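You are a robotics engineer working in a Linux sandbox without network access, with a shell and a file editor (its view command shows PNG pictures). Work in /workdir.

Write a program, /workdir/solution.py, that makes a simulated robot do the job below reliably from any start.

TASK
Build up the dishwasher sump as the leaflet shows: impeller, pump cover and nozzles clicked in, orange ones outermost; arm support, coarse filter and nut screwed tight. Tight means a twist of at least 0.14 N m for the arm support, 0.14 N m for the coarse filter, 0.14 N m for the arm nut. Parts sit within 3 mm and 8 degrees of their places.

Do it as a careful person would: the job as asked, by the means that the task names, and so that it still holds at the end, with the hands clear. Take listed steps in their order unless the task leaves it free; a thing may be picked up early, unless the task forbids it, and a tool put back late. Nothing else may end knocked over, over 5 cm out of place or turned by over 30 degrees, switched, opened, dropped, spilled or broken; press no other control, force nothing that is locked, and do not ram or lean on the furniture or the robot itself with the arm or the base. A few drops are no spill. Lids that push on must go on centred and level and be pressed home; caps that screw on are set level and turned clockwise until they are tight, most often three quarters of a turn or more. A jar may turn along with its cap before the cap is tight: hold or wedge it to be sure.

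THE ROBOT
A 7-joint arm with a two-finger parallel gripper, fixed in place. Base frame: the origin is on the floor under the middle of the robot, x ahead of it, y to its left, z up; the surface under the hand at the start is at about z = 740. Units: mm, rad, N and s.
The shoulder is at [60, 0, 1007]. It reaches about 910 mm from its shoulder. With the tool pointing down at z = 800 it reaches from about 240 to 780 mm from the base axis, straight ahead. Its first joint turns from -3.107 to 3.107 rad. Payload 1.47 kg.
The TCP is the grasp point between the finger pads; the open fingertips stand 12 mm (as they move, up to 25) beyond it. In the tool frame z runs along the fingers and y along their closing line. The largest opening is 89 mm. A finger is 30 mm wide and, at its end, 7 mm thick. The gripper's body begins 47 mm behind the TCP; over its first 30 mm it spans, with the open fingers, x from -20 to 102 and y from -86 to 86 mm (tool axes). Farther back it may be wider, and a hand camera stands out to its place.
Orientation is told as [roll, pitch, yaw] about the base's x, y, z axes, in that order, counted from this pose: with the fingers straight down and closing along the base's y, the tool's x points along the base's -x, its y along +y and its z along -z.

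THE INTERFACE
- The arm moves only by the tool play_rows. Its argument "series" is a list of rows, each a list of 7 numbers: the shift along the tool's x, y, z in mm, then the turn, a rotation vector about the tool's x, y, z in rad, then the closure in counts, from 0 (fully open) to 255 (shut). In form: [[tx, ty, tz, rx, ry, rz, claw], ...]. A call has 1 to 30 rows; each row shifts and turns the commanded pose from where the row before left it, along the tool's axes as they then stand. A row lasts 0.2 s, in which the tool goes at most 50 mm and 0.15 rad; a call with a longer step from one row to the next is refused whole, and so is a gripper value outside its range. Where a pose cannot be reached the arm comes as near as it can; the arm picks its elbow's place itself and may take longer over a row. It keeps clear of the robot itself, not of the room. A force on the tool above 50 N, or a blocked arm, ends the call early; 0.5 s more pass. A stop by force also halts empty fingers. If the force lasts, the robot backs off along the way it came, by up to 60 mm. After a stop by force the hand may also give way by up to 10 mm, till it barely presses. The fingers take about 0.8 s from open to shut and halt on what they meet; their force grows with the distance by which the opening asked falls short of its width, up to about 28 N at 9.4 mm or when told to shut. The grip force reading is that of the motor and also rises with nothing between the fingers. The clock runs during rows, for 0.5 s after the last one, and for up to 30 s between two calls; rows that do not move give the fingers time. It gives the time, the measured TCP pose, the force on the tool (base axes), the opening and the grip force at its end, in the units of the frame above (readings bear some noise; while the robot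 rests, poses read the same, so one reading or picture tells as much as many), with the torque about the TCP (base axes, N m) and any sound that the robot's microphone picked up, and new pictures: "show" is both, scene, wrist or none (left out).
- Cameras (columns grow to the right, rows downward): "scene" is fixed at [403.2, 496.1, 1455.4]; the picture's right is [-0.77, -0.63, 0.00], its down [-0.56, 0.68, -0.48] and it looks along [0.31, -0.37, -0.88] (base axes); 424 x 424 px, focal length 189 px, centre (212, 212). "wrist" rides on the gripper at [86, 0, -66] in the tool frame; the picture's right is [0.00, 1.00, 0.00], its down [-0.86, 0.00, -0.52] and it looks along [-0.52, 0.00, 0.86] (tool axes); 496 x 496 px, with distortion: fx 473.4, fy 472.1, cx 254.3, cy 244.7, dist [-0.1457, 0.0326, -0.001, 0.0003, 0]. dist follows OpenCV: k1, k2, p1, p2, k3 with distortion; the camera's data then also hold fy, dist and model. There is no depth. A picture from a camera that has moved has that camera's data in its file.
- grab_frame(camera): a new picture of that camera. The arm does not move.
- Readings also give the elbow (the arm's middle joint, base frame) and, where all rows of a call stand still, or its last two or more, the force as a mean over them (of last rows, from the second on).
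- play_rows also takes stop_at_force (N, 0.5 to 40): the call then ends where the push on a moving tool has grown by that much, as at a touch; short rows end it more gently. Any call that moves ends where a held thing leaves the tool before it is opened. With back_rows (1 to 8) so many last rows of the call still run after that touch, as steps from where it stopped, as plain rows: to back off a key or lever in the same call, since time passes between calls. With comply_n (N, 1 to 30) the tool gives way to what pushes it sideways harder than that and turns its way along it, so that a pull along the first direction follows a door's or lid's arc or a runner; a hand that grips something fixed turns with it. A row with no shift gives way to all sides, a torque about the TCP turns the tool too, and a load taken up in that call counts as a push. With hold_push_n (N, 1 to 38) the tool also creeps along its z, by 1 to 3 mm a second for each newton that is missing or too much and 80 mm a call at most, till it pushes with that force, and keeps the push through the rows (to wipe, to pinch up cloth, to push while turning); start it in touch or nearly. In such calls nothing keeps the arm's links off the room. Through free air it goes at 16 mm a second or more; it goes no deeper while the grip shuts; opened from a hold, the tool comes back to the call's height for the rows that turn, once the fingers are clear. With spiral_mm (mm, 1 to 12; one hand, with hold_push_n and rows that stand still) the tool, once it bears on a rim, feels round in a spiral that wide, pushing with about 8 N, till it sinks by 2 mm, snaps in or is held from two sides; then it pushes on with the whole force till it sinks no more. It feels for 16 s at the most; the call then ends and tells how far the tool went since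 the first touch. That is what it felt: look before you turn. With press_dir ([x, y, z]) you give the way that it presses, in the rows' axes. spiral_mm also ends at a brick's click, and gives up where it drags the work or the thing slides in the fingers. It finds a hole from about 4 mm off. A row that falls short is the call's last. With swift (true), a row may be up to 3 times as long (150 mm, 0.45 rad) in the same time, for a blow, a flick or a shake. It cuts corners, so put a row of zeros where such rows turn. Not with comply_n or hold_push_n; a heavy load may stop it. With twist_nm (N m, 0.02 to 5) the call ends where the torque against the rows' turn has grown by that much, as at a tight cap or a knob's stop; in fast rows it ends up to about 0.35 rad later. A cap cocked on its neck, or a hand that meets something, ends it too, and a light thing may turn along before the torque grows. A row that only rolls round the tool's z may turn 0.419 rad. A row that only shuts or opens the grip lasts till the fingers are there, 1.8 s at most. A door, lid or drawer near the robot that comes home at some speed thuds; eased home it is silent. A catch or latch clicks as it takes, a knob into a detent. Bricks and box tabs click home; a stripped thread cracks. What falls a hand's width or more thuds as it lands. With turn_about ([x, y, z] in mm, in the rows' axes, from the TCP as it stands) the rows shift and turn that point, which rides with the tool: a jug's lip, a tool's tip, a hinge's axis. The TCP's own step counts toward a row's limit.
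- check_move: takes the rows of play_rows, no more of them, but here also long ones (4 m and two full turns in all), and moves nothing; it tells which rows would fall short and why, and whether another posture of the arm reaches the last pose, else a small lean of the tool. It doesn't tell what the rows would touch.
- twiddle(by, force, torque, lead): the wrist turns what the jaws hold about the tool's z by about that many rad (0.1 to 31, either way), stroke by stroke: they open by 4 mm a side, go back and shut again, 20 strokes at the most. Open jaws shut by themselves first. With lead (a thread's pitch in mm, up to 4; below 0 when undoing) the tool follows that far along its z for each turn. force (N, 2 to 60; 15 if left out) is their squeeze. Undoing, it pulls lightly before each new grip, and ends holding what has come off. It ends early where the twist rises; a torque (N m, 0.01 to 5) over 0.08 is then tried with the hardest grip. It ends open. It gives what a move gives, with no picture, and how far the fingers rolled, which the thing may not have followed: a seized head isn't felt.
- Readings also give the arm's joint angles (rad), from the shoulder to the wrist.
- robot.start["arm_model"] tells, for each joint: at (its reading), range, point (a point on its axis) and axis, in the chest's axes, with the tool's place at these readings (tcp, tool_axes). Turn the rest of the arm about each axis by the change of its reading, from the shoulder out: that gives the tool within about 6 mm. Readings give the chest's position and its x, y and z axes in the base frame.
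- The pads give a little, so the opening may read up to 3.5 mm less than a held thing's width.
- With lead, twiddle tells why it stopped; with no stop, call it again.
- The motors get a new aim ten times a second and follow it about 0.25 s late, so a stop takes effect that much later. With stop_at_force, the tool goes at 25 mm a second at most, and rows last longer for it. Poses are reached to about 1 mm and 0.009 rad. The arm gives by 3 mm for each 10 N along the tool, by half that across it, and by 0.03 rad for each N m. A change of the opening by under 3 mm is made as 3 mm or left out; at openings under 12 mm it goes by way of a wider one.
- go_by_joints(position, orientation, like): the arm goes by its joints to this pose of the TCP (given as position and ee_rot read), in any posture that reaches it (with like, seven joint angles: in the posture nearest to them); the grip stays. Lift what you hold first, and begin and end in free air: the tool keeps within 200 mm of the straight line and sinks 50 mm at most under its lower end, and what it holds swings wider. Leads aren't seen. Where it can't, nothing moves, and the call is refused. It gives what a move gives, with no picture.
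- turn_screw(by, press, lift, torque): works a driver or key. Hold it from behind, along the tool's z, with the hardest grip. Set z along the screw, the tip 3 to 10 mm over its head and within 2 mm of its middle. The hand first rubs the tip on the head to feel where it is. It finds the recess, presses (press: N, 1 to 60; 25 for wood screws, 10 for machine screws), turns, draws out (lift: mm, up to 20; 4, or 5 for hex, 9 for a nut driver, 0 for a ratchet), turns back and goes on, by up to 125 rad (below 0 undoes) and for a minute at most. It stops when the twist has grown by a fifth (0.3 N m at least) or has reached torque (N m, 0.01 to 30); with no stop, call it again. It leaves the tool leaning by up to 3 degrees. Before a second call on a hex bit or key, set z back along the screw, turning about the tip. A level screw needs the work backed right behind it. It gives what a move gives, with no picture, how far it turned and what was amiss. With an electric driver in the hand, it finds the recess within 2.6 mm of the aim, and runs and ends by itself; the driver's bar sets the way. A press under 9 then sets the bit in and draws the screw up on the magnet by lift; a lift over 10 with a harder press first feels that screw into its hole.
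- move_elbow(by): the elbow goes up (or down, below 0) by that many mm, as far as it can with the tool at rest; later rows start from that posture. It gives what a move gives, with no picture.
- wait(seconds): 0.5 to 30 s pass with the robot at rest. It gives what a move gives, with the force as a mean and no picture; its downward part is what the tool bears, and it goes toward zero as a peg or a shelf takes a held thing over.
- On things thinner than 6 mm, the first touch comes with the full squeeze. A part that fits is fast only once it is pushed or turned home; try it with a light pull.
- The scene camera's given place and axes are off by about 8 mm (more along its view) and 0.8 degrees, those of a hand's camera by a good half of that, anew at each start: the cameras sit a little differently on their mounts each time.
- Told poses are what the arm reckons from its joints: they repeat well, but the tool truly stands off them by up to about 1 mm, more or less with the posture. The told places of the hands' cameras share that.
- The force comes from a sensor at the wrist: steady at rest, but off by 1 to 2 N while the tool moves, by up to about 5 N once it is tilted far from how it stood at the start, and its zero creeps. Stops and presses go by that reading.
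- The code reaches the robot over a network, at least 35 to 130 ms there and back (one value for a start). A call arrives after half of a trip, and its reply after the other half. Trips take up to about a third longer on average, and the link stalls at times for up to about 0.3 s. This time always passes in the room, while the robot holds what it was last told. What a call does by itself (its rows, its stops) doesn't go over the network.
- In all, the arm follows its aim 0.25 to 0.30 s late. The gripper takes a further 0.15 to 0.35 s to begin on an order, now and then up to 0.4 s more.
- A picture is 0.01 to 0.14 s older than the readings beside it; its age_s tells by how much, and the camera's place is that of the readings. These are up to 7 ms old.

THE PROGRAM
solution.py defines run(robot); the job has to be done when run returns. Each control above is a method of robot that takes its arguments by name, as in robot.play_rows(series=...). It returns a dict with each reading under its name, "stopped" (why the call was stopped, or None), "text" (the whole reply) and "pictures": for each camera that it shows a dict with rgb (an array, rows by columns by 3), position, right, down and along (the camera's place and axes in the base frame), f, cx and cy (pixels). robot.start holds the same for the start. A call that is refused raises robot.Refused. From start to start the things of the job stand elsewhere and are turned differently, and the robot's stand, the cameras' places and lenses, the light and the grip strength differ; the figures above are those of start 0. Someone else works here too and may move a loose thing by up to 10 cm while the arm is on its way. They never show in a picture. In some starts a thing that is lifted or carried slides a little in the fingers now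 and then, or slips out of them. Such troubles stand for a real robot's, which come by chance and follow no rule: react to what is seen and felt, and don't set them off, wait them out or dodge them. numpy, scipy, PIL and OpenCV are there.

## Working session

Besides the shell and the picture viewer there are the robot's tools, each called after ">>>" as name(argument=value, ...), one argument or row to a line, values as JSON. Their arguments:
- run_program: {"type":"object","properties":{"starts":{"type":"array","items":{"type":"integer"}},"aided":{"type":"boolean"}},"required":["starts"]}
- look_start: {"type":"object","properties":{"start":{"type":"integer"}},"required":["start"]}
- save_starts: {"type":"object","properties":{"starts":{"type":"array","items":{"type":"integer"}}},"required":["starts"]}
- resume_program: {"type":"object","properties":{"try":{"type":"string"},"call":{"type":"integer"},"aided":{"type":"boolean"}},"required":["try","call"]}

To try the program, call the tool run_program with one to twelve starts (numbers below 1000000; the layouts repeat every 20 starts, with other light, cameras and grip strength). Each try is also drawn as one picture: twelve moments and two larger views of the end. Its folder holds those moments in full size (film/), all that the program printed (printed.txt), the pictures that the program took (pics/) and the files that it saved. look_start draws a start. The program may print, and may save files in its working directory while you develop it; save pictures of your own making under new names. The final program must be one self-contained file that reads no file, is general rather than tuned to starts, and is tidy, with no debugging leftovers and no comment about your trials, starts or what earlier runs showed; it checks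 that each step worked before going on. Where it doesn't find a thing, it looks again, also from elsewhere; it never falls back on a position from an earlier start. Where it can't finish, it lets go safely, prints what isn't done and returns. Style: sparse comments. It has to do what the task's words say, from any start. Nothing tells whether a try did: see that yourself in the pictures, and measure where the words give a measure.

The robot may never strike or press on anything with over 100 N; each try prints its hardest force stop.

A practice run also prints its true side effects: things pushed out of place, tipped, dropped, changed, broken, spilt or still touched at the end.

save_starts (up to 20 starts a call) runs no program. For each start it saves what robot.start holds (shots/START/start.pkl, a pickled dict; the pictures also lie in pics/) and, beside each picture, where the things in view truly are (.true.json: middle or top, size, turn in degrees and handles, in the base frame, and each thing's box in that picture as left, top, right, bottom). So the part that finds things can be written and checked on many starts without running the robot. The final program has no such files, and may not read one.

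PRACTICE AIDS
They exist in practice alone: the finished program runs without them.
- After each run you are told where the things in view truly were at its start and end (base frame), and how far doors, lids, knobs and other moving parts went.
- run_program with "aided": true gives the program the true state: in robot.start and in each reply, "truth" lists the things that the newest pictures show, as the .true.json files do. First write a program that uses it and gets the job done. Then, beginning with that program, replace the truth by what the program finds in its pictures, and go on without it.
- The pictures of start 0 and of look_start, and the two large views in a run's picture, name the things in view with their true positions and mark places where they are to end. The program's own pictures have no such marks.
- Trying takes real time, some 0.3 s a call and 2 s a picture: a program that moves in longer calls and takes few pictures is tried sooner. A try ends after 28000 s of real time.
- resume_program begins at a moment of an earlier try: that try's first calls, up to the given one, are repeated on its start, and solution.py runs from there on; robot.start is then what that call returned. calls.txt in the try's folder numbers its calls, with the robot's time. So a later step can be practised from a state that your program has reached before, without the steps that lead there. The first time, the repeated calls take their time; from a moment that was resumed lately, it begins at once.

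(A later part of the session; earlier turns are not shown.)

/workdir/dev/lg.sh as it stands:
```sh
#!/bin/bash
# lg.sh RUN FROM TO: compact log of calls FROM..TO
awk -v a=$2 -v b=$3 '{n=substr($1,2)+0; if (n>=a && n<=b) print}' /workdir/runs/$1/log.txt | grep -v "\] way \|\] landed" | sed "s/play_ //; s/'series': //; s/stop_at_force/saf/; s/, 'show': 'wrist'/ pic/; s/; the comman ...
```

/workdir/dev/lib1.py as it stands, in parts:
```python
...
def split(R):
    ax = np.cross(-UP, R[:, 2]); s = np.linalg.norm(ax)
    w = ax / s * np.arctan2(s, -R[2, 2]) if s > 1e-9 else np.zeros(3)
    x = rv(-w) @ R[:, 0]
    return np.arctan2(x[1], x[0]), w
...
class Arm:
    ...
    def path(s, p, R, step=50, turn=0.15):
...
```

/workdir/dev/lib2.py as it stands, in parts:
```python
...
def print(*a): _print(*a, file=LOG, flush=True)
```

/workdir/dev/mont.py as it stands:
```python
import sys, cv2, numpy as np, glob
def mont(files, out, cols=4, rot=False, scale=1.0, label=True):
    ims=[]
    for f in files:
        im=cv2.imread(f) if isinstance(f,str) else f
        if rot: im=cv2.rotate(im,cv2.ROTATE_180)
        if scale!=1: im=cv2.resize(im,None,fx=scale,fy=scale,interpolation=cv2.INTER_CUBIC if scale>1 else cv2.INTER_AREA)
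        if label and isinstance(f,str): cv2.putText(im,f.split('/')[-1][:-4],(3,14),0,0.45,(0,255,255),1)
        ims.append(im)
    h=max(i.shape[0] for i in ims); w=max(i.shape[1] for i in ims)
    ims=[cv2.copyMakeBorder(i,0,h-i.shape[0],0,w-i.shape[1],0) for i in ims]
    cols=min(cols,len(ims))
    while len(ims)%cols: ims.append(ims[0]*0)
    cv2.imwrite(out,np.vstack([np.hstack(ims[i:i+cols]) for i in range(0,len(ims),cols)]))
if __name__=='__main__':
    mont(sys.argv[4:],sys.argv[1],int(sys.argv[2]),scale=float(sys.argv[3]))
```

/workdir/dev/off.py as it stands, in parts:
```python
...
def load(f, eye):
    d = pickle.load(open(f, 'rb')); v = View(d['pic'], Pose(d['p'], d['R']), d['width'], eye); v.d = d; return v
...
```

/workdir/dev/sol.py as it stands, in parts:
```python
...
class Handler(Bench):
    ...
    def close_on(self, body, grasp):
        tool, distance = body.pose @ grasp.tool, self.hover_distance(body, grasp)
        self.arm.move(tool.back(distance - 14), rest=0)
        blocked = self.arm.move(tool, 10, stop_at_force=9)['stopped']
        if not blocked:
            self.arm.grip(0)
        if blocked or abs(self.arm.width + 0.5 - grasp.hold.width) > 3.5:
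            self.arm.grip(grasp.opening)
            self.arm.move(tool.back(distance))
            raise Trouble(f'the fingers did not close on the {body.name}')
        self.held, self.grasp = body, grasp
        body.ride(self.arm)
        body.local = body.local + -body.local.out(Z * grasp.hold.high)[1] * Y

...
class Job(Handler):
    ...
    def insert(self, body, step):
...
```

```bash
cd /workdir && for f in runs/01[5-9]*/log.txt runs/02*/log.txt; do grep -n -B4 -A2 "left the\|LOST" $f | grep -v "\] way \|\] landed" | sed "s/play_ //; s/'series': //; s/stop_at_force/saf/; s/, 'show': 'wrist'/ pic/; s/; the commanded pose.*//; s/  */ /g; s/ moved \[[^]]*\]//; s/T \[[^]]*\]//" | cut -c1-170 | sed "s|^|$(echo $f | cut -c6-16) |"; done | head -120
```

```text
016_start46 548-[278 599] TROUBLE the spray arm is not where it should be
016_start46 549-[279 601] . {3} p [577.0, -12.3, 930.2] F [-0.1 0.2 0.6]  w 16.7 
016_start46 550-[280 602] . {2} p [576.9, -12.2, 943.7] F [-0.3 0.1 0.3]  w 16.7 
016_start46 552:[281 605] . {17 pic} p [497.6, -241.3, 936.6] F [0.3 0. 0.6]  w 0.0 STOP in row 12: the held thing left the tool
016_start46 553:[281 605] TROUBLE a move was stopped in row 12: the held thing left the tool
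016_start46 554-[282 606] . {3} p [497.7, -241.2, 936.6] F [0.1 0.2 0.4]  w 0.0 
016_start46 555:[282 606] LOST blue nozzle [ 497.51 -241.33 911.95]
016_start46 557-[283 608] . {7 pic} p [433.4, -252.2, 1022.8] F [-0.6 -0.6 1. ]  w 0.0 
016_start46 --
016_start46 739-[380 764] . {3 pic} p [479.2, -243.0, 804.9] F [0.2 0.4 0.2]  w 16.7 
016_start46 741-[380 764] still #118 blue nozzle share 0.61 tool [-0.75 0.21 -0. ] rot [0. 0. 0.] ERR [-1.42 1.31 -1.48] tilt 90.0/90.0 yaw -45.4/44.0
016_start46 742-[380 764] slid #119 blue nozzle share 0.67 tool [-2.1 0.18 1.29] rot [-0. -0.06 -0. ] ERR [-2.35 2.29 -2.76] tilt 90.1/90.0 yaw 134.4/44.0
016_start46 743:[381 765] . {1} p [479.6, -243.3, 781.8] F [0. 0.3 0.3]  w 0.0 STOP in row 1: the held thing left the tool
016_start46 744:[381 765] TROUBLE a move was stopped in row 1: the held thing left the tool
016_start46 745:[382 766] . {3} p [479.7, -243.3, 781.9] F [0. 0.2 0.3]  w 0.0 STOP in row 1: the held thing left the tool
016_start46 746:[382 766] LOST blue nozzle [ 477.08 -240.99 759.52]
016_start46 747-[383 768] . {1} p [479.7, -243.3, 781.9] F [0. 0.2 0.3]  w 88.7 
016_start46 748-[384 769] . {5} p [479.1, -243.3, 861.4] F [-0.2 0.4 0.4]  w 88.7 
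020_start45 407-[505 1100] . {1} p [528.1, -12.7, 907.8] F [-0.1 -0.8 -0.1]  w 40.9 
020_start45 408-[506 1103] . {13} p [534.7, -8.5, 907.8] F [ 7.7 -1.6 -0.9]  w 42.3 
020_start45 409-[507 1104] . {3} p [536.4, 26.3, 906.4] F [-0.3 -0.8 -0.3]  w 40.9 
020_start45 410-[508 1106] . {1} p [535.7, 28.5, 906.7] F [-2.2 1.4 0.6]  w 0.0 
020_start45 411:[509 1107] . {29, 'twist_nm': 0.12} p [540.9, 28.9, 906.1] F [-0.6 -0.2 0.4]  w 0.0 STOP in row 3: the held thing left the tool
020_start45 412-[509 1107] screw -1.682 [-4.32 -5.7 -4.33] 0.0
020_start45 413:[510 1108] . {2} p [541.4, 28.9, 906.1] F [-0.5 -0.3 0.3]  w 0.0 STOP in row 2: the held thing left the tool
020_start45 414-[510 1108] tighten -1.653 [-4.81 -5.73 -4.33] 0.0
020_start45 415-[511 1109] . {2} p [542.5, 28.7, 906.0] F [-1.8 -1.9 3.7]  w 0.0 
020_start45 --
020_start45 446-[527 1135] . {1} p [531.4, -10.0, 905.4] F [ 0.4 -1.6 0. ]  w 41.5 
020_start45 447-[528 1138] . {13} p [535.1, -10.3, 905.7] F [ 7.4 -1.9 -1.4]  w 42.9 
020_start45 448-[529 1139] . {3} p [521.2, 30.8, 905.5] F [ 0.2 -1.4 2.5]  w 41.5 
020_start45 449-[530 1141] . {1} p [520.8, 32.0, 905.8] F [-1. 0. 2.9]  w 0.0 
020_start45 450:[531 1143] . {29, 'twist_nm': 0.12} p [529.5, 35.6, 905.5] F [-0.8 -1.1 2.1]  w 0.0 STOP in row 4: the held thing left the tool
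020_start45 451-[531 1143] screw -1.557 [ 5.07 -17.58 -5.62] 0.01
020_start45 452-[532 1144] . {2} p [530.5, 35.6, 905.3] F [-2.8 -1.9 4.8]  w 0.0 
020_start45 --
020_start45 485-[549 1170] . {1} p [532.6, -42.6, 893.3] F [-1.5 -4.4 1.6]  w 41.5 
020_start45 486-[550 1174] . {13} p [533.2, -33.8, 892.1] F [ 0. -0.9 -0.1]  w 40.9 
020_start45 487-[551 1175] . {4} p [512.8, 22.6, 892.5] F [ 1.8 -15.2 -2.1]  w 40.9 
020_start45 488-[552 1177] . {1} p [513.8, 22.6, 893.7] F [ 1.9 -15.6 0.5]  w 0.0 
020_start45 489:[553 1178] . {29, 'twist_nm': 0.12} p [519.3, 32.7, 896.0] F [ 1.2 -2. -1.2]  w 0.0 STOP in row 3: the held thing left the tool
020_start45 490-[553 1178] screw -1.63 [ 15.67 7.82 -16.57] -0.01
020_start45 491-[554 1179] . {2} p [520.2, 32.6, 895.6] F [ 0.4 -4.6 1.6]  w 0.0 
022_start61 794-[406 914] measure #132 thrust washer share 0.54 tool [ 0.41 -0.27 -0. ] rot [0. 0. 0.] ERR [ 0.15 1.01 -0.56] tilt 0.0/0.0 yaw 0.0/-19.0
022_start61 795-[407 916] . {1} p [292.0, 442.0, 796.6] F [0.4 0.2 1.1]  w 46.8 
022_start61 796-[408 918] . {6, 'saf': 9} p [292.3, 441.2, 765.3] F [0.4 0.3 1. ]  w 46.8 
022_start61 797-[409 920] . {1} p [292.3, 441.2, 765.4] F [0.4 0.2 1. ]  w 31.2 
022_start61 798:[410 921] . {3} p [291.7, 439.9, 805.1] F [0.2 0.4 0.9]  w 0.0 STOP in row 3: the held thing left the tool
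022_start61 799:[410 921] TROUBLE a move was stopped in row 3: the held thing left the tool
022_start61 800-[411 922] . {3} p [291.8, 439.9, 805.1] F [0.2 0.4 0.9]  w 0.0 
022_start61 801:[411 922] LOST thrust washer [292.66 441.52 783.12]
022_start61 803-[412 924] . {7 pic} p [304.9, 376.9, 1022.4] F [ 1. -0.8 0.9]  w 0.0 
022_start64 468-[241 576] still #64 spray arm share 0.51 tool [-0.16 -0.2 -0. ] rot [-0. 0. 0.06] ERR [-0.19 -0.19 0.24] tilt 0.3/0.0 yaw 43.1/-137.0
022_start64 469-[241 576] slid #65 spray arm share 0.54 tool [-0.29 -0.21 0.23] rot [-0. 0.27 -0.01] ERR [-0.17 -0.33 0.01] tilt 0.2/0.0 yaw 43.2/-137.0
022_start64 470-[241 576] base #66 sump share 0.63 tool [-0.15 0.03 0. ] rot [-0. 0. -0.32] ERR [ 0.57 -0.32 0.05] tilt 0.0/0.0 yaw 43.3/43.0
022_start64 471:[242 578] . {2} p [561.3, 408.3, 943.1] F [-0.4 0.8 0.5]  w 0.0 STOP in row 2: the held thing left the tool
022_start64 472:[242 578] TROUBLE a move was stopped in row 2: the held thing left the tool
022_start64 473-[243 579] . {3} p [561.4, 408.1, 942.8] F [-0.3 0.6 0.2]  w 0.0 
022_start64 474:[243 579] LOST spray arm [561.07 408.44 912.24]
022_start64 476-[244 582] . {12 pic} p [547.9, 344.7, 1023.2] F [-0.2 0.6 0.3]  w 0.0 
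022_start68 294-[149 386] . {8, 'saf': 9} p [649.9, 559.8, 771.9] F [ 0.5 -0. 1.2]  w 24.3 
022_start68 295-[150 388] . {1} p [649.5, 560.7, 771.9] F [0.3 0.5 2.2]  w 9.9 
022_start68 296-[151 389] . {3} p [649.6, 560.9, 811.5] F [ 0. 0.4 -1.3]  w 9.9 
022_start68 298:[152 391] . {30} p [585.0, 498.4, 902.7] F [0.4 0. 0.5]  w 0.0 STOP in row 4: the held thing left the tool
022_start68 299:[152 391] TROUBLE a move was stopped in row 4: the held thing left the tool
022_start68 300-[153 392] . {3} p [585.0, 498.5, 902.7] F [0.2 0.1 0.5]  w 0.0 
022_start68 301:[153 392] LOST filter screen [589.66 499.24 879.27]
022_start68 303-[154 394] . {7 pic} p [566.4, 419.6, 1019.9] F [-0.1 -0.1 0.7]  w 0.0 
022_start68 --
022_start68 314-[157 400] measure #37 filter screen share 0.68 tool [0.27 0.18 0.16] rot [ 0.01 0. -0.01] ERR [-0.14 -0.25 0.45] tilt 0.0/0.0 yaw -82.5/-83.0
022_start68 315-[158 401] . {1} p [605.6, 539.1, 809.6] F [-0.1 -0.4 0.7]  w 24.0 
022_start68 316-[159 404] . {7, 'saf': 9} p [627.6, 542.2, 772.5] F [-0. 0.4 2. ]  w 24.0 
022_start68 317-[160 405] . {1} p [627.4, 542.1, 772.5] F [-0.3 0.2 3. ]  w 9.9 
022_start68 318:[161 407] . {3} p [627.2, 541.8, 811.6] F [0.1 0.2 0.5]  w 0.0 STOP in row 3: the held thing left the tool
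022_start68 319:[161 407] TROUBLE a move was stopped in row 3: the held thing left the tool
022_start68 320-[162 408] . {3} p [627.3, 541.8, 811.8] F [-0.2 0.1 0.5]  w 0.0 
022_start68 321:[162 408] LOST filter screen [627.7 541.85 787.75]
022_start68 323-[163 410] . {8 pic} p [575.5, 432.8, 1015.1] F [-0.2 -0.3 0.7]  w 0.0 
022_start68 --
022_start68 419-[209 515] measure #54 coarse filter share 0.73 tool [ 0.09 -0.24 -0. ] rot [ 0. -0. 1.5] ERR [ 0.49 -0.97 -0.45] tilt 0.0/0.0 yaw 118.5/-61.0
022_start68 420-[210 516] . {1} p [522.1, -176.0, 883.3] F [0.1 0.2 0.4]  w 25.3 
022_start68 421-[211 518] . {6, 'saf': 9} p [522.0, -175.7, 852.4] F [0.1 0.1 0.4]  w 25.3 
022_start68 422-[212 519] . {1} p [522.0, -175.7, 852.3] F [0.1 0.1 0.5]  w 11.2 
022_start68 423:[213 520] . {3} p [522.2, -175.9, 892.1] F [ 0.1 -0.3 0.5]  w 0.0 STOP in row 3: the held thing left the tool
022_start68 424:[213 520] TROUBLE a move was stopped in row 3: the held thing left the tool
022_start68 425-[214 522] . {3} p [522.2, -175.9, 892.1] F [ 0.1 -0.2 0.4]  w 0.0 
022_start68 426:[214 522] LOST coarse filter [ 522.19 -175.9 830.35]
022_start68 428-[215 524] . {8 pic} p [459.5, -195.2, 1023.1] F [ 0. -0.2 0.8]  w 0.0 
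022_start68 --
022_start68 879-[452 985] . {1} p [630.7, 162.7, 925.2] F [ 3.4 3.3 10.3]  w 0.0 
022_start68 880-[453 995] . {29, 'twist_nm': 0.12} p [631.2, 152.4, 924.3] F [ 5. 1.4 12.5]  w 0.0 
022_start68 881-[453 995] TROUBLE the fingers lost the arm nut
022_start68 882-[454 996] . {3} p [631.3, 151.6, 924.2] F [ 4.8 1.1 12.5]  w 0.0 
022_start68 883:[454 996] LOST arm nut [629.87 155.16 898.31]
022_start68 885-[455 998] . {6 pic} p [588.5, 99.0, 1015.5] F [ 0.4 -0.1 1.4]  w 0.0 
022_start69 750-[389 881] . {1} p [444.1, 46.9, 919.5] F [ 0.1 0.2 -0.4]  w 41.6 
022_start69 751-[390 884] . {13} p [443.8, 46.6, 919.5] F [ 0.2 0.2 -0.2]  w 42.0 
022_start69 752-[391 886] . {2} p [444.1, 46.4, 919.7] F [ 0.2 0.4 -0.4]  w 42.0 
022_start69 753-[392 887] . {1} p [444.2, 46.4, 919.7] F [ 0.2 0.3 -0.1]  w 0.0 
022_start69 754:[393 888] . {29, 'twist_nm': 0.12} p [444.1, 46.9, 919.7] F [ 0.7 -0.4 2. ]  w 0.0 STOP in row 3: the held thing left the tool
022_start69 755-[393 888] TROUBLE the fingers lost the arm nut
022_start69 756-[394 889] . {3} p [444.4, 47.0, 919.8] F [0.2 0.2 0.4]  w 0.0 
022_start69 757:[394 889] LOST arm nut [444.75 46.85 899.58]
022_start69 759-[395 893] . {13 pic} p [407.7, 3.1, 1024.9] F [ 1. 0.1 -0. ]  w 0.0 
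```

```bash
cd /workdir && dev/lg.sh 022_start64 228 262 170; ls runs/022_start64 | head -20; ls runs/022_start64/pics | tail -5
```

```text
[228 530] . {1 pic} p [559.2, 405.5, 907.8] F [0. 1.8 1.6] T [-0.03, -0.03, -0.01] w 34.9 
[228 530] here #60 bearing ring share 0.53 tool [-0.14 0.1 0. ] rot [0. 0. 0.] ERR [ 0.18 0.12 -0.95] tilt 0.1/0.0 yaw -62.1/178.0
[228 530] there #61 bearing ring share 0.13 tool [ 0.88 -0.21 36.5 ] rot [-0.06 -0. -0.08] ERR [ 0.51 1.05 -37.45] tilt 0.0/0.0 yaw -62.0/178.0
[229 551] . {5, 'hold_push_n': 9, 'spiral_mm': 4} p [560.1, 407.6, 870.9] F [-0.4 1.6 6.7] T [-0.17, 0.06, 0.01] w 34.9 {'the tool went since the first touch': [0.6, 1.4,
[230 552] . {4, 'saf': 4} p [560.0, 406.9, 870.7] F [-0.8 0.6 1.9] T [-0.14, -0.03, -0.01] w 34.9 STOP in row 3: 
[230 552] contact [-0.17 0.03 -0.62]
[231 553] . {3} p [560.1, 407.4, 870.7] F [-0.2 0.5 1. ] T [-0.14, -0.05, -0.01] w 34.9 
[231 553] in [-0.07 0.53 -0.62]
[232 554] . {1} p [560.1, 407.4, 870.7] F [-0.2 0.7 0.3] T [-0.14, -0.03, -0.01] w 44.1 
[233 556] . {4} p [560.8, 408.6, 915.0] F [-0.1 0.7 0. ] T [-0.12, -0.01, 0.0] w 44.1 
[234 557] . {1 pic} p [560.8, 408.7, 915.6] F [-0.3 0.7 0.2] T [-0.12, -0.04, -0.01] w 44.1 
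[234 557] seated #62 bearing ring share 0.69 tool [-0.54 -0.16 0.43] rot [0. 0. 0.] ERR [-0.49 -1.07 -0.88] tilt 0.0/0.0 yaw -62.0/177.0
[234 557] === STEP 9 spray arm after call 234 cpu 51
[234 557] route spray arm [342.65 271.65 749.55] Hold(width=38, low=16.8, high=20, across=None) 0.0 4.1009848692806825 None
[235 559] . {1} p [560.7, 408.6, 915.5] F [-0.3 0.7 0.2] T [-0.11, -0.03, -0.01] w 52.1 
[236 565] . {28 pic} p [342.7, 272.5, 825.2] F [ 0.2 0.9 -0.2] T [-0.1, -0.05, -0.01] w 52.1 
[236 565] measure #63 spray arm share 0.77 tool [-0.1 -0.22 0. ] rot [0. 0. 0.17] ERR [-0.19 -0.54 -0.45] tilt 0.0/0.0 yaw 134.9/-45.0
[237 566] . {1} p [343.9, 272.5, 811.9] F [-0.2 0.7 0. ] T [-0.11, -0.02, -0.01] w 52.1 
[238 568] . {6, 'saf': 9} p [343.2, 272.4, 780.1] F [-0.3 0.6 0.2] T [-0.12, -0.03, -0.01] w 52.1 
[239 570] . {1} p [343.2, 272.4, 780.1] F [-0.4 0.6 0.5] T [-0.2, -0.13, -0.02] w 39.9 
[240 571] . {3} p [344.1, 273.4, 819.6] F [-0.3 0.7 -0.9] T [-0.12, -0.03, -0.02] w 39.9 
[241 576] . {19 pic} p [562.0, 407.5, 961.8] F [-0.1 0.6 -0.9] T [-0.12, -0.05, -0.02] w 39.9 
[241 576] still #64 spray arm share 0.51 tool [-0.16 -0.2 -0. ] rot [-0. 0. 0.06] ERR [-0.19 -0.19 0.24] tilt 0.3/0.0 yaw 43.1/-137.0
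[241 576] slid #65 spray arm share 0.54 tool [-0.29 -0.21 0.23] rot [-0. 0.27 -0.01] ERR [-0.17 -0.33 0.01] tilt 0.2/0.0 yaw 43.2/-137.0
[241 576] base #66 sump share 0.63 tool [-0.15 0.03 0. ] rot [-0. 0. -0.32] ERR [ 0.57 -0.32 0.05] tilt 0.0/0.0 yaw 43.3/43.0
[242 578] . {2} p [561.3, 408.3, 943.1] F [-0.4 0.8 0.5] T [-0.12, -0.03, -0.01] w 0.0 STOP in row 2: the held thing left the tool
[242 578] TROUBLE a move was stopped in row 2: the held thing left the tool
[243 579] . {3} p [561.4, 408.1, 942.8] F [-0.3 0.6 0.2] T [-0.12, -0.04, -0.01] w 0.0 
[243 579] LOST spray arm [561.07 408.44 912.24]
[244 582] . {12 pic} p [547.9, 344.7, 1023.2] F [-0.2 0.6 0.3] T [-0.13, 0.01, -0.06] w 0.0 
[245 583] . {4 pic} p [495.2, 408.9, 1022.1] F [-0.5 1. 0.1] T [-0.13, -0.04, -0.07] w 0.0 
[245 583] search spray arm None [561.07 408.44 912.24] []
[246 589] . {19 pic} p [-85.1, 342.1, 1138.5] F [-0.5 0.3 0.2] T [-0.15, -0.02, -0.01] w 0.0 
[247 592] . {8 pic} p [156.7, 358.7, 1138.5] F [0.3 0.6 0.1] T [-0.12, -0.01, -0.04] w 0.0 
[248 594] . {8 pic} p [357.1, 222.9, 1138.6] F [ 0.1 0.4 -0.1] T [-0.14, -0.04, -0.07] w 0.0 
[249 596] . {8 pic} p [432.1, -6.2, 1139.3] F [-0.2 0.1 -0. ] T [-0.13, -0.02, -0.05] w 0.0 
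[250 598] . {8 pic} p [349.6, -234.1, 1139.2] F [-0.6 0.3 -0.2] T [-0.11, -0.01, -0.04] w 0.0 
[251 601] . {9 pic} p [535.6, -443.4, 1130.3] F [ 0.2 0.1 -0. ] T [-0.12, -0.04, -0.04] w 0.0 
[252 603] . {9 pic} p [682.6, -189.8, 1128.1] F [-0. 1.1 0. ] T [-0.07, -0.03, -0.04] w 0.0 
[253 606] . {9 pic} p [702.9, 101.9, 1128.1] F [-0.2 1.3 0.1] T [-0.12, 0.01, -0.08] w 0.0 
[253 606] unwind [ 2.24 -0.74 -1.55 1.49 -1.01 1.17 0.52]
[254 608] . {6} p [525.1, 73.1, 1118.1] F [-1. 0.5 -0.2] T [-0.12, -0.01, -0.08] w 0.0 
[255 611] . go_by [ 0.16 -0.03 0. 1.75 -0. 1.42 0. ] p [524.5, 74.2, 1078.8] F [-0.2 0.7 -0.1] T [-0.12, -0.02, -0.01] w 0.0 
[256 613] . {10 pic} p [592.2, 373.0, 1127.9] F [0.2 1.4 0.5] T [-0.1, 0.02, -0.06] w 0.0 
[257 616] . {9 pic} p [374.8, 568.2, 1128.0] F [-0.3 1.2 0.1] T [-0.12, 0.02, -0.05] w 0.0 
[258 618] . {9 pic} p [93.8, 648.9, 1127.9] F [-0.4 1.1 0.5] T [-0.16, 0.05, 0.0] w 0.0 
[259 621] . {9 pic} p [-193.9, 597.2, 1128.1] F [-0.5 0.8 0.4] T [-0.12, 0.02, 0.02] w 0.0 
[259 621] search spray arm 13 [561.07 408.44 912.24] []
[260 626] . {10 pic} p [34.3, 369.1, 1137.4] F [ 0.2 0. -0. ] T [-0.16, -0.02, -0.03] w 0.0 
[261 628] . {8 pic} p [267.7, 306.9, 1136.9] F [0.6 0.8 0.1] T [-0.16, 0.0, -0.05] w 0.0 
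[262 630] . {8 pic} p [413.7, 114.8, 1138.2] F [0. 0.2 0. ] T [-0.15, -0.01, -0.07] w 0.0 
calls.txt
film
film.png
log.txt
o001.pkl
o001_measure_diverterdisc.jpg
o002.pkl
o002_still_diverterdisc.jpg
o003.pkl
o003_slid_diverterdisc.jpg
o004.pkl
o004_base_sump.jpg
o005.pkl
o005_here_diverterdisc.jpg
o006.pkl
o006_there_diverterdisc.jpg
o007.pkl
o007_seated_diverterdisc.jpg
o008.pkl
o008_measure_checkvalve.jpg
366_wrist.png
367_wrist.json
367_wrist.png
368_wrist.json
368_wrist.png
```

```bash
cd /workdir && dev/lg.sh 022_start67 455 560 170
```

```text
[455 1013] . {24, 'twist_nm': 0.12} p [650.3, 35.3, 914.9] F [-1.1 -0.7 2.6] T [0.06, -0.02, 0.03] w 30.7 
[455 1013] screw 2.272 [0.22 0.69 3.94] 0.03
[456 1014] . {2, 'twist_nm': 0.12} p [650.3, 35.4, 914.9] F [-0.9 -1. 2.6] T [0.05, -0.03, 0.01] w 30.7 
[456 1014] screw 2.389 [0.27 0.73 3.94] 0.01
[457 1016] . {1} p [650.3, 35.4, 914.8] F [ 0. -0.7 -0.8] T [0.08, -0.04, 0.0] w 41.9 
[458 1016] . {1} p [650.3, 35.4, 914.9] F [-0.1 -0.5 -1. ] T [0.07, -0.02, 0.0] w 41.9 
[459 1020] . {13} p [650.3, 35.4, 915.4] F [-0.1 -0.8 -0.9] T [0.11, -0.04, 0.0] w 41.9 
[460 1021] . {2} p [650.4, 35.4, 915.4] F [-0.5 -0.8 -0.8] T [0.11, -0.09, 0.0] w 41.9 
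[461 1022] . {1} p [650.7, 35.4, 915.5] F [ 0.2 -0.8 -0.7] T [0.12, -0.1, -0.01] w 31.6 
[462 1028] . {29, 'twist_nm': 0.12} p [650.6, 35.5, 914.9] F [ 0.1 -0.6 2. ] T [0.1, -0.04, 0.03] w 31.6 
[462 1028] screw 0.543 [0.04 0.91 3.34] 0.03
[463 1034] . {24, 'twist_nm': 0.12} p [650.5, 35.4, 914.2] F [-0.1 -0.3 2.2] T [0.13, -0.01, 0.02] w 31.6 
[463 1034] screw 2.251 [0.57 0.42 2.64] 0.02
[464 1035] . {2, 'twist_nm': 0.12} p [650.5, 35.4, 914.2] F [ 0.1 -0.3 1.7] T [0.05, -0.01, 0.01] w 31.6 
[464 1035] screw 2.398 [0.62 0.38 2.64] 0.01
[465 1036] . {1} p [650.3, 35.5, 913.4] F [ 0.1 -0.5 0.2] T [0.1, 0.01, 0.0] w 41.5 
[466 1037] . {1} p [650.4, 35.6, 914.4] F [-0.1 -0.5 -0.8] T [0.07, -0.03, 0.0] w 41.5 
[467 1040] . {13} p [649.9, 35.7, 915.1] F [-0.3 -0.7 -0.6] T [0.1, -0.06, 0.0] w 41.5 
[468 1041] . {2} p [649.8, 35.7, 915.0] F [-0.2 -0.6 -0.7] T [0.09, -0.05, 0.0] w 41.5 
[469 1043] . {1} p [650.3, 35.7, 915.2] F [ 0.8 -1. -0.7] T [0.15, -0.07, 0.0] w 31.9 
[470 1049] . {29, 'twist_nm': 0.12} p [650.4, 35.5, 914.7] F [ 0. -0.5 2. ] T [0.1, 0.0, 0.03] w 31.9 
[470 1049] screw 0.539 [-0.49 1.01 2.14] 0.03
[471 1054] . {24, 'twist_nm': 0.12} p [650.3, 35.6, 914.2] F [ 0.1 -1. -0.5] T [0.09, 0.0, 0.01] w 31.9 
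[471 1054] screw 2.264 [0.55 0.97 1.64] 0.01
[472 1056] . {2, 'twist_nm': 0.12} p [650.3, 35.6, 914.1] F [-0.4 -0.8 -0.5] T [0.1, -0.01, 0.02] w 31.9 
[472 1056] screw 2.395 [0.59 0.89 1.54] 0.02
[473 1057] . {1} p [650.3, 35.6, 914.2] F [-0.2 -0.7 -0.6] T [0.1, -0.02, 0.01] w 41.9 
[474 1058] . {1} p [650.3, 35.7, 913.9] F [-0.2 -0.6 -0.9] T [0.09, -0.04, 0.0] w 41.9 
[475 1061] . {13} p [650.4, 35.4, 914.7] F [-0.2 -0.9 -0.7] T [0.13, -0.04, 0.0] w 41.9 
[476 1062] . {2} p [649.5, 34.6, 912.6] F [-0.2 -0.8 -0.8] T [0.12, -0.05, 0.0] w 41.9 
[477 1064] . {1} p [650.2, 34.8, 912.8] F [ 1.3 -0.9 -0.9] T [0.12, -0.07, 0.0] w 31.9 
[478 1070] . {29, 'twist_nm': 0.12} p [649.8, 36.2, 912.5] F [-0.9 0.5 3.5] T [0.16, -0.05, 0.03] w 31.9 
[478 1070] screw 0.529 [-0.25 0.95 1.24] 0.03
[479 1075] . {24, 'twist_nm': 0.12} p [650.8, 35.9, 911.9] F [2.3 0.8 1.1] T [0.14, -0.05, 0.03] w 31.9 
[479 1075] screw 2.264 [0.34 0.79 0.64] 0.03
[480 1076] . {2, 'twist_nm': 0.12} p [650.8, 35.8, 911.8] F [2.3 1.1 0.9] T [0.17, -0.01, 0.03] w 31.9 
[480 1076] screw 2.396 [0.31 0.76 0.54] 0.03
[481 1078] . {1} p [650.2, 35.0, 910.5] F [ 0.8 -0.1 -0.2] T [0.11, -0.05, 0.0] w 41.9 
[482 1078] . {1} p [650.4, 35.2, 913.0] F [ 0.2 -0.8 -1. ] T [0.12, 0.01, 0.0] w 41.9 
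[483 1082] . {13} p [650.1, 35.2, 912.0] F [ 0.1 -0.8 -0.9] T [0.11, -0.01, 0.0] w 41.9 
[484 1083] . {2} p [650.0, 34.7, 912.1] F [ 0.1 -1.1 -1. ] T [0.16, 0.0, 0.0] w 41.9 
[485 1084] . {1} p [650.3, 34.7, 912.3] F [ 0.8 -1.1 -0.8] T [0.15, 0.03, 0.01] w 31.6 
[486 1090] . {29, 'twist_nm': 0.12} p [649.8, 35.8, 911.6] F [-0.1 1.1 2.1] T [0.14, 0.01, 0.03] w 31.3 
[486 1090] screw 0.534 [-0.11 0.63 -0.16] 0.03
[487 1096] . {24, 'twist_nm': 0.12} p [650.7, 35.9, 911.3] F [2.4 0.4 1.2] T [0.17, -0.06, 0.03] w 31.3 
[487 1096] screw 2.258 [ 0.32 0.67 -0.46] 0.03
[488 1097] . {2, 'twist_nm': 0.12} p [650.7, 35.8, 911.2] F [ 2.6 0.3 -0.3] T [0.19, -0.08, 0.03] w 31.3 
[488 1097] screw 2.398 [ 0.29 0.58 -0.56] 0.03
[489 1098] . {1} p [650.2, 34.9, 911.4] F [ 0.8 -0.3 -0.6] T [0.11, -0.04, 0.01] w 42.5 
[490 1099] . {1} p [650.2, 35.0, 912.6] F [ 0. -0.9 -0.9] T [0.13, -0.01, 0.01] w 42.5 
[491 1102] . {13} p [649.9, 34.7, 912.5] F [ 0.1 -1.1 -0.8] T [0.15, -0.01, -0.01] w 42.5 
[492 1103] . {2} p [650.0, 34.8, 912.4] F [ 0.3 -1. -0.4] T [0.14, 0.01, 0.0] w 42.5 
[493 1105] . {1} p [650.2, 34.8, 912.6] F [ 0.7 -0.8 -0.4] T [0.11, 0.0, -0.02] w 31.3 
[494 1112] . {29, 'twist_nm': 0.12} p [650.1, 35.8, 912.1] F [-0.6 1.6 -0.6] T [0.1, 0.02, 0.01] w 31.3 
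[494 1112] screw 0.534 [-0.06 0.55 -0.5 ] 0.01
[495 1117] . {24, 'twist_nm': 0.12} p [650.5, 35.6, 911.6] F [ 3. 1.1 -0.7] T [0.18, 0.04, 0.03] w 31.3 
[495 1117] screw 2.271 [-0.07 0.58 -1. ] 0.03
[496 1118] . {2, 'twist_nm': 0.12} p [650.6, 35.6, 911.6] F [ 1.8 1.5 -0.5] T [0.18, -0.07, 0.04] w 31.3 
[496 1118] screw 2.389 [-0. 0.54 -1. ] 0.04
[497 1119] . {1} p [650.3, 34.9, 912.2] F [ 0.4 -0.1 -0.9] T [0.08, -0.05, 0.0] w 41.9 
[498 1120] . {1} p [650.0, 35.3, 912.6] F [-0.2 -0.5 -0.7] T [0.08, -0.06, 0.0] w 41.9 
[499 1123] . {13} p [650.2, 35.5, 913.0] F [-0.1 -0.8 -0.6] T [0.13, -0.03, 0.0] w 41.9 
[500 1124] . {2} p [649.5, 34.6, 912.3] F [-0.1 -0.8 -0.6] T [0.12, -0.03, 0.01] w 41.9 
[501 1125] . {1} p [650.2, 33.7, 911.3] F [ 1.1 -1.2 -0.6] T [0.09, -0.1, 0.0] w 31.6 
[502 1132] . {29, 'twist_nm': 0.12} p [649.5, 36.4, 911.0] F [-2.6 1.4 1.9] T [0.12, -0.01, 0.02] w 31.6 
[502 1132] screw 0.529 [ 0.12 0.58 -0.3 ] 0.02
[503 1137] . {24, 'twist_nm': 0.12} p [651.3, 36.1, 910.4] F [ 4.8 0.7 -0.6] T [0.14, -0.06, 0.03] w 31.6 
[503 1137] screw 2.26 [ 0.13 0.38 -0.91] 0.03
[504 1138] . {2, 'twist_nm': 0.12} p [651.5, 35.8, 910.4] F [2.9 0.9 0.4] T [0.02, -0.17, 0.01] w 31.6 
[504 1138] screw 2.389 [ 0.21 0.28 -0.91] 0.01
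[505 1140] . {1} p [650.6, 34.5, 909.9] F [ 0.9 -0.1 -0.3] T [0.07, -0.07, 0.0] w 41.5 
[506 1140] . {1} p [650.3, 34.5, 912.2] F [ 0.1 -0.6 -1. ] T [0.08, -0.01, 0.0] w 41.5 
[507 1144] . {13} p [650.4, 34.4, 913.0] F [-0.3 -1.2 -0.7] T [0.18, -0.05, 0.0] w 41.5 
[508 1144] . {2} p [650.3, 35.1, 910.7] F [ 0.3 -0.9 -0.7] T [0.13, 0.03, 0.01] w 41.5 
[509 1146] . {1} p [650.4, 35.1, 910.7] F [ 0.4 -1. -0.6] T [0.14, 0.0, 0.0] w 31.9 
[510 1153] . {29, 'twist_nm': 0.12} p [650.2, 35.9, 910.2] F [-3.3 0.1 3.1] T [0.13, 0.03, 0.02] w 31.9 
[510 1153] screw 0.538 [-0.14 1.08 -0.5 ] 0.02
[511 1155] . {24, 'twist_nm': 0.12} p [650.2, 36.0, 910.1] F [ 0.1 -0.5 -0.7] T [0.1, -0.02, -0.12] w 31.9 STOP in row 6: the torque grew by the amount asked
[511 1155] screw 0.909 [ 0.07 1.21 -0.6 ] -0.12
[512 1156] . {1} p [650.2, 36.0, 910.1] F [-0.8 -0.2 2.4] T [-0.01, 0.07, 0.17] w 31.9 
[512 1156] tighten 0.935 [ 0.02 1.19 -0.6 ] 0.17
[513 1156] . {1} p [650.3, 36.0, 910.1] F [-1.4 -0.6 2.4] T [0.11, -0.03, 0.16] w 31.9 
[513 1156] tighten 0.972 [ 0.13 1.18 -0.6 ] 0.16
[514 1157] . {1} p [650.3, 36.0, 910.1] F [-0.8 -0.8 2.4] T [0.11, 0.03, 0.2] w 31.9 
[514 1157] tighten 1.009 [ 0.15 1.23 -0.6 ] 0.2
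[515 1158] . {1} p [650.3, 36.0, 910.0] F [-2.5 -1. 2.7] T [0.15, -0.07, 0.19] w 31.9 
[515 1158] tighten 1.045 [ 0.24 1.22 -0.7 ] 0.19
[516 1159] . {1} p [650.3, 35.9, 910.0] F [-1.6 -0.7 2.5] T [0.1, 0.0, 0.21] w 31.9 
[516 1159] tighten 1.08 [ 0.3 1.14 -0.7 ] 0.21
[517 1160] . {1} p [650.3, 35.9, 910.0] F [-1.6 -0.8 2.7] T [0.16, 0.0, 0.24] w 31.9 
[517 1160] tighten 1.115 [ 0.31 1.13 -0.7 ] 0.24
[517 1160] in [ 0.31 1.13 -0.7 ]
[518 1161] . {1} p [650.0, 35.8, 908.3] F [-0.6 -0.8 0.6] T [0.11, -0.03, 0.01] w 40.0 
[519 1162] . {4} p [649.3, 35.3, 953.6] F [-0.3 -0.6 -0.8] T [0.08, -0.06, 0.0] w 40.0 
[520 1163] . {1 pic} p [649.3, 35.5, 953.2] F [-0.2 -0.6 -0.8] T [0.08, -0.05, 0.0] w 40.0 
[520 1163] seated #142 arm nut share 0.58 tool [ 0.42 0.17 -0.07] rot [0. 0. 0.] ERR [ 0.21 -0.43 -0.77] tilt 0.0/0.0 yaw 62.3/130.0
[520 1163] === STEP 18 end after call 520 cpu 82
[521 1164] . {2} p [649.3, 35.5, 1013.8] F [-0.1 -0.4 -0.7] T [0.06, -0.03, 0.01] w 40.0 
[522 1165] . {1 pic} p [649.3, 35.5, 1013.6] F [ 0. -0.5 -0.7] T [0.09, -0.02, 0.01] w 40.0 
[522 1165] base #143 spray arm share 0.70 tool [-0.44 0.54 -0.24] rot [0.01 0.01 3.81] ERR [0.14 0.07 1.11] tilt 0.7/0.0 yaw 78.4/78.0
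[523 1167] . {1} p [649.3, 35.5, 1013.6] F [ 0.1 -0.5 -0.7] T [0.06, 0.0, 0.0] w 62.0 
[524 1172] . {23 pic} p [650.1, 34.0, 927.0] F [ 0.1 -1. -0.8] T [0.12, 0.0, 0.01] w 62.0 
[524 1172] base #144 sump share 0.69 tool [0.12 0.18 0. ] rot [-0. -0. 0.03] ERR [0.53 0.1 0.41] tilt 0.0/0.0 yaw -90.0/-90.0
[524 1172] base #145 spray arm share 0.60 tool [-0.24 -0.19 0.19] rot [ 0. -0.52 -0.06] ERR [ 0.08 -0.05 0.92] tilt 0.2/0.0 yaw 78.4/78.0
[525 1173] . {1} p [650.6, 33.7, 914.1] F [ 0.1 -0.8 -0.3] T [0.11, -0.01, 0.0] w 62.0 
[526 1175] . {6, 'saf': 9} p [649.8, 34.3, 881.9] F [ 0.3 -0.8 -0.8] T [0.11, 0.02, 0.0] w 62.0 
[527 1177] . {1} p [649.7, 34.3, 881.9] F [ 0.2 -0.8 -0.6] T [0.11, 0.02, 0.0] w 48.0 
[528 1179] . {5} p [649.8, 34.2, 881.9] F [ 0.4 -0.7 -0.7] T [0.1, 0.02, 0.01] w 48.0 
[529 1180] . {1} p [649.8, 34.2, 881.9] F [ 0.3 -0.7 -0.8] T [0.08, 0.03, 0.0] w 55.5 
[530 1181] . {4} p [649.8, 32.9, 926.9] F [-0.1 -0.8 -0.9] T [0.12, -0.03, 0.01] w 55.5 
[531 1183] . {7} p [649.4, 31.9, 1070.5] F [-0.2 -0.8 -0.5] T [0.12, -0.01, 0.0] w 55.5 
```

```bash
cd /workdir && python3 - <<'E'
import pickle
d=pickle.load(open('runs/022_start67/o102.pkl','rb'))
for t in d['truth']: print(t)
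d=pickle.load(open('runs/022_start61/o026.pkl','rb'))
for t in d['truth']: print(t)
E
grep -h "tighten" runs/022_start*/log.txt | awk '{printf "%s ", $NF} END {print ""}' | fold -w 200; grep -c tighten runs/022_start*/log.txt
```

```text
{'name': 'dishwasher sump', 'centre': [650.0, 100.0, 776.0], 'size': [280.0, 180.0, 73.0], 'yaw': -90.0, 'tilt': 0, 'foot_top_z': [740.0, 813.0]}
{'name': 'diverter disc', 'centre': [650.0, 36.0, 784.0], 'size': [65.0, 65.0, 16.0], 'yaw': -91.0, 'tilt': 0, 'foot_top_z': [776.0, 792.0]}
{'name': 'filter screen', 'centre': [650.0, 100.0, 814.0], 'size': [270.0, 170.0, 17.0], 'yaw': -90.0, 'tilt': 0, 'foot_top_z': [806.0, 823.0]}
{'name': 'fine filter', 'centre': [650.0, 170.0, 787.0], 'size': [80.0, 80.0, 86.0], 'yaw': -172.0, 'tilt': 0, 'foot_top_z': [744.0, 830.0]}
{'name': 'spray arm', 'centre': [650.0, 35.0, 866.0], 'size': [312.0, 48.0, 20.0], 'yaw': 81.0, 'tilt': 0, 'foot_top_z': [856.0, 876.0]}
{'name': 'pump impeller', 'centre': [600.0, 100.0, 785.0], 'size': [39.0, 39.0, 18.0], 'yaw': -70.0, 'tilt': 0, 'foot_top_z': [776.0, 794.0]}
{'name': 'pump cover', 'centre': [600.0, 100.0, 789.0], 'size': [47.0, 47.0, 25.0], 'yaw': -147.0, 'tilt': 0, 'foot_top_z': [776.0, 801.0]}
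{'name': 'arm support', 'centre': [650.0, 35.0, 839.0], 'size': [84.0, 84.0, 113.0], 'yaw': 48.0, 'tilt': 0, 'foot_top_z': [783.0, 895.0]}
{'name': 'coarse filter', 'centre': [650.0, 170.0, 799.0], 'size': [82.0, 82.0, 101.0], 'yaw': 141.0, 'tilt': 0, 'foot_top_z': [748.0, 849.0]}
{'name': 'blue nozzle', 'centre': [542.0, -111.0, 788.0], 'size': [17.0, 17.0, 19.0], 'yaw': -141.0, 'tilt': 1, 'foot_top_z': [778.0, 797.0]}
{'name': 'dishwasher sump', 'centre': [517.0, 29.0, 776.0], 'size': [280.0, 180.0, 73.0], 'yaw': -93.0, 'tilt': 0, 'foot_top_z': [740.0, 813.0]}
{'name': 'diverter disc', 'centre': [514.0, -36.0, 784.0], 'size': [65.0, 65.0, 16.0], 'yaw': -93.0, 'tilt': 0, 'foot_top_z': [776.0, 792.0]}
{'name': 'filter screen', 'centre': [522.0, 352.0, 748.0], 'size': [270.0, 170.0, 17.0], 'yaw': -98.0, 'tilt': 0, 'foot_top_z': [740.0, 757.0]}
{'name': 'fine filter', 'centre': [648.0, -330.0, 783.0], 'size': [80.0, 80.0, 86.0], 'yaw': -164.0, 'tilt': 0, 'foot_top_z': [740.0, 826.0]}
{'name': 'spray arm', 'centre': [295.0, -2.0, 750.0], 'size': [312.0, 48.0, 20.0], 'yaw': -90.0, 'tilt': 0, 'foot_top_z': [740.0, 760.0]}
{'name': 'pump impeller', 'centre': [467.0, 31.0, 785.0], 'size': [39.0, 39.0, 18.0], 'yaw': 130.0, 'tilt': 0, 'foot_top_z': [776.0, 794.0]}
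{'name': 'pump cover', 'centre': [467.0, 31.0, 789.0], 'size': [47.0, 47.0, 25.0], 'yaw': 17.0, 'tilt': 0, 'foot_top_z': [776.0, 801.0]}
{'name': 'arm support', 'centre': [495.0, -240.0, 800.0], 'size': [84.0, 84.0, 113.0], 'yaw': -168.0, 'tilt': 111, 'foot_top_z': [741.0, 859.0]}
{'name': 'coarse filter', 'centre': [429.0, -405.0, 774.0], 'size': [82.0, 82.0, 101.0], 'yaw': -130.0, 'tilt': 78, 'foot_top_z': [713.0, 835.0]}
0.19 0.22 0.16 0.18 0.2 0.23 0.16 0.19 0.2 0.23 0.19 0.21 0.22999999999999998 0.17 0.19 0.2 0.23 0.19 0.22 0.13 0.15 0.11 0.19999999999999998 0.21 0.22999999999999998 0.17 0.16 0.2 0.19 0.21 0.24 0.17
 0.2 0.22 0.15 0.16999999999999998 0.18 0.21 0.24 0.18 0.19999999999999998 0.22 0.16 0.19 0.21000000000000002 0.19 0.21 0.22999999999999998 0.14 0.17 0.18000000000000002 0.2 0.23 0.19 0.22000000000000
003 0.16 0.18000000000000002 0.2 0.22 0.15 0.17 0.2 0.21 0.23 0.14 0.15 0.18 0.19 0.21 0.24 0.16999999999999998 0.19 0.22 0.15000000000000002 0.16 0.2 0.22 0.22 
runs/022_start61/log.txt:10
runs/022_start64/log.txt:7
runs/022_start67/log.txt:14
runs/022_start68/log.txt:8
runs/022_start69/log.txt:6
runs/022_start74/log.txt:10
runs/022_start76/log.txt:15
runs/022_start77/log.txt:8
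```

```bash
cd /workdir && ls runs/022_start69/pics/*wrist.png | tail -60 | tr '\n' ' ' | sed 's|runs/022_start69/pics/||g'; python3 - <<'E'
import sys; sys.path.insert(0,'/workdir/dev')
import cv2, glob
from mont import mont
fs=['runs/022_start69/pics/395_wrist.png','runs/022_start69/pics/396_wrist.png','runs/022_start64/pics/244_wrist.png','runs/022_start64/pics/245_wrist.png']
fs+=sorted(glob.glob('runs/022_start61/pics/*_wrist.png'))[13:15]
mont([cv2.imread(f) for f in fs],'/workdir/tmp/m.png',3)
E
```

```text
076_wrist.png 081_wrist.png 090_wrist.png 092_wrist.png 098_wrist.png 103_wrist.png 113_wrist.png 116_wrist.png 123_wrist.png 129_wrist.png 135_wrist.png 166_wrist.png 168_wrist.png 174_wrist.png 180_wrist.png 183_wrist.png 188_wrist.png 195_wrist.png 197_wrist.png 204_wrist.png 210_wrist.png 215_wrist.png 235_wrist.png 237_wrist.png 243_wrist.png 247_wrist.png 253_wrist.png 255_wrist.png 261_wrist.png 267_wrist.png 269_wrist.png 275_wrist.png 285_wrist.png 287_wrist.png 293_wrist.png 303_wrist.png 305_wrist.png 311_wrist.png 321_wrist.png 323_wrist.png 333_wrist.png 335_wrist.png 340_wrist.png 347_wrist.png 352_wrist.png 362_wrist.png 364_wrist.png 370_wrist.png 381_wrist.png 383_wrist.png 389_wrist.png 400_wrist.png 402_wrist.png 407_wrist.png 412_wrist.png 418_wrist.png 420_wrist.png 425_wrist.png 441_wrist.png 442_wrist.png [ WARN:0@0.013] global loadsave.cpp:275 findDecoder imread_('runs/022_start69/pics/395_wrist.png'): can't open/read file: check file path/integrity
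[ WARN:0@0.013] global loadsave.cpp:275 findDecoder imread_('runs/022_start69/pics/396_wrist.png'): can't open/read file: check file path/integrity
[ WARN:0@0.013] global loadsave.cpp:275 findDecoder imread_('runs/022_start64/pics/244_wrist.png'): can't open/read file: check file path/integrity
[ WARN:0@0.013] global loadsave.cpp:275 findDecoder imread_('runs/022_start64/pics/245_wrist.png'): can't open/read file: check file path/integrity
Traceback (most recent call last):
  File "<stdin>", line 6, in <module>
  File "/workdir/dev/mont.py", line 10, in mont
    h=max(i.shape[0] for i in ims); w=max(i.shape[1] for i in ims)
  File "/workdir/dev/mont.py", line 10, in <genexpr>
    h=max(i.shape[0] for i in ims); w=max(i.shape[1] for i in ims)
          ^^^^^^^
AttributeError: 'NoneType' object has no attribute 'shape'
```

```bash
cd /workdir && ls runs/022_start64/pics/*wrist.png | sed 's|.*/||; s|_wrist.png||' | tail -62 | tr '\n' ' '; python3 - <<'E'
import sys; sys.path.insert(0,'/workdir/dev')
import cv2, glob
from mont import mont
fs=['runs/022_start69/pics/441_wrist.png','runs/022_start69/pics/442_wrist.png']
A=sorted(glob.glob('runs/022_start64/pics/*_wrist.png'))
fs+=[f for f in A if 262<int(f.split('/')[-1][:3])<275][:2]
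fs+=sorted(glob.glob('runs/022_start61/pics/*_wrist.png'))[14:16]
print(fs)
mont([cv2.imread(f) for f in fs],'/workdir/tmp/m.png',3)
E
```

```text
299 300 301 302 303 304 305 306 307 308 309 310 312 313 314 315 316 317 318 319 320 321 324 326 327 328 329 330 331 332 333 334 335 336 337 338 339 341 342 343 344 345 346 347 348 349 352 353 354 355 357 358 359 360 361 362 363 364 365 366 367 368 ['runs/022_start69/pics/441_wrist.png', 'runs/022_start69/pics/442_wrist.png', 'runs/022_start64/pics/266_wrist.png', 'runs/022_start64/pics/273_wrist.png', 'runs/022_start61/pics/020_wrist.png', 'runs/022_start61/pics/021_wrist.png']
```

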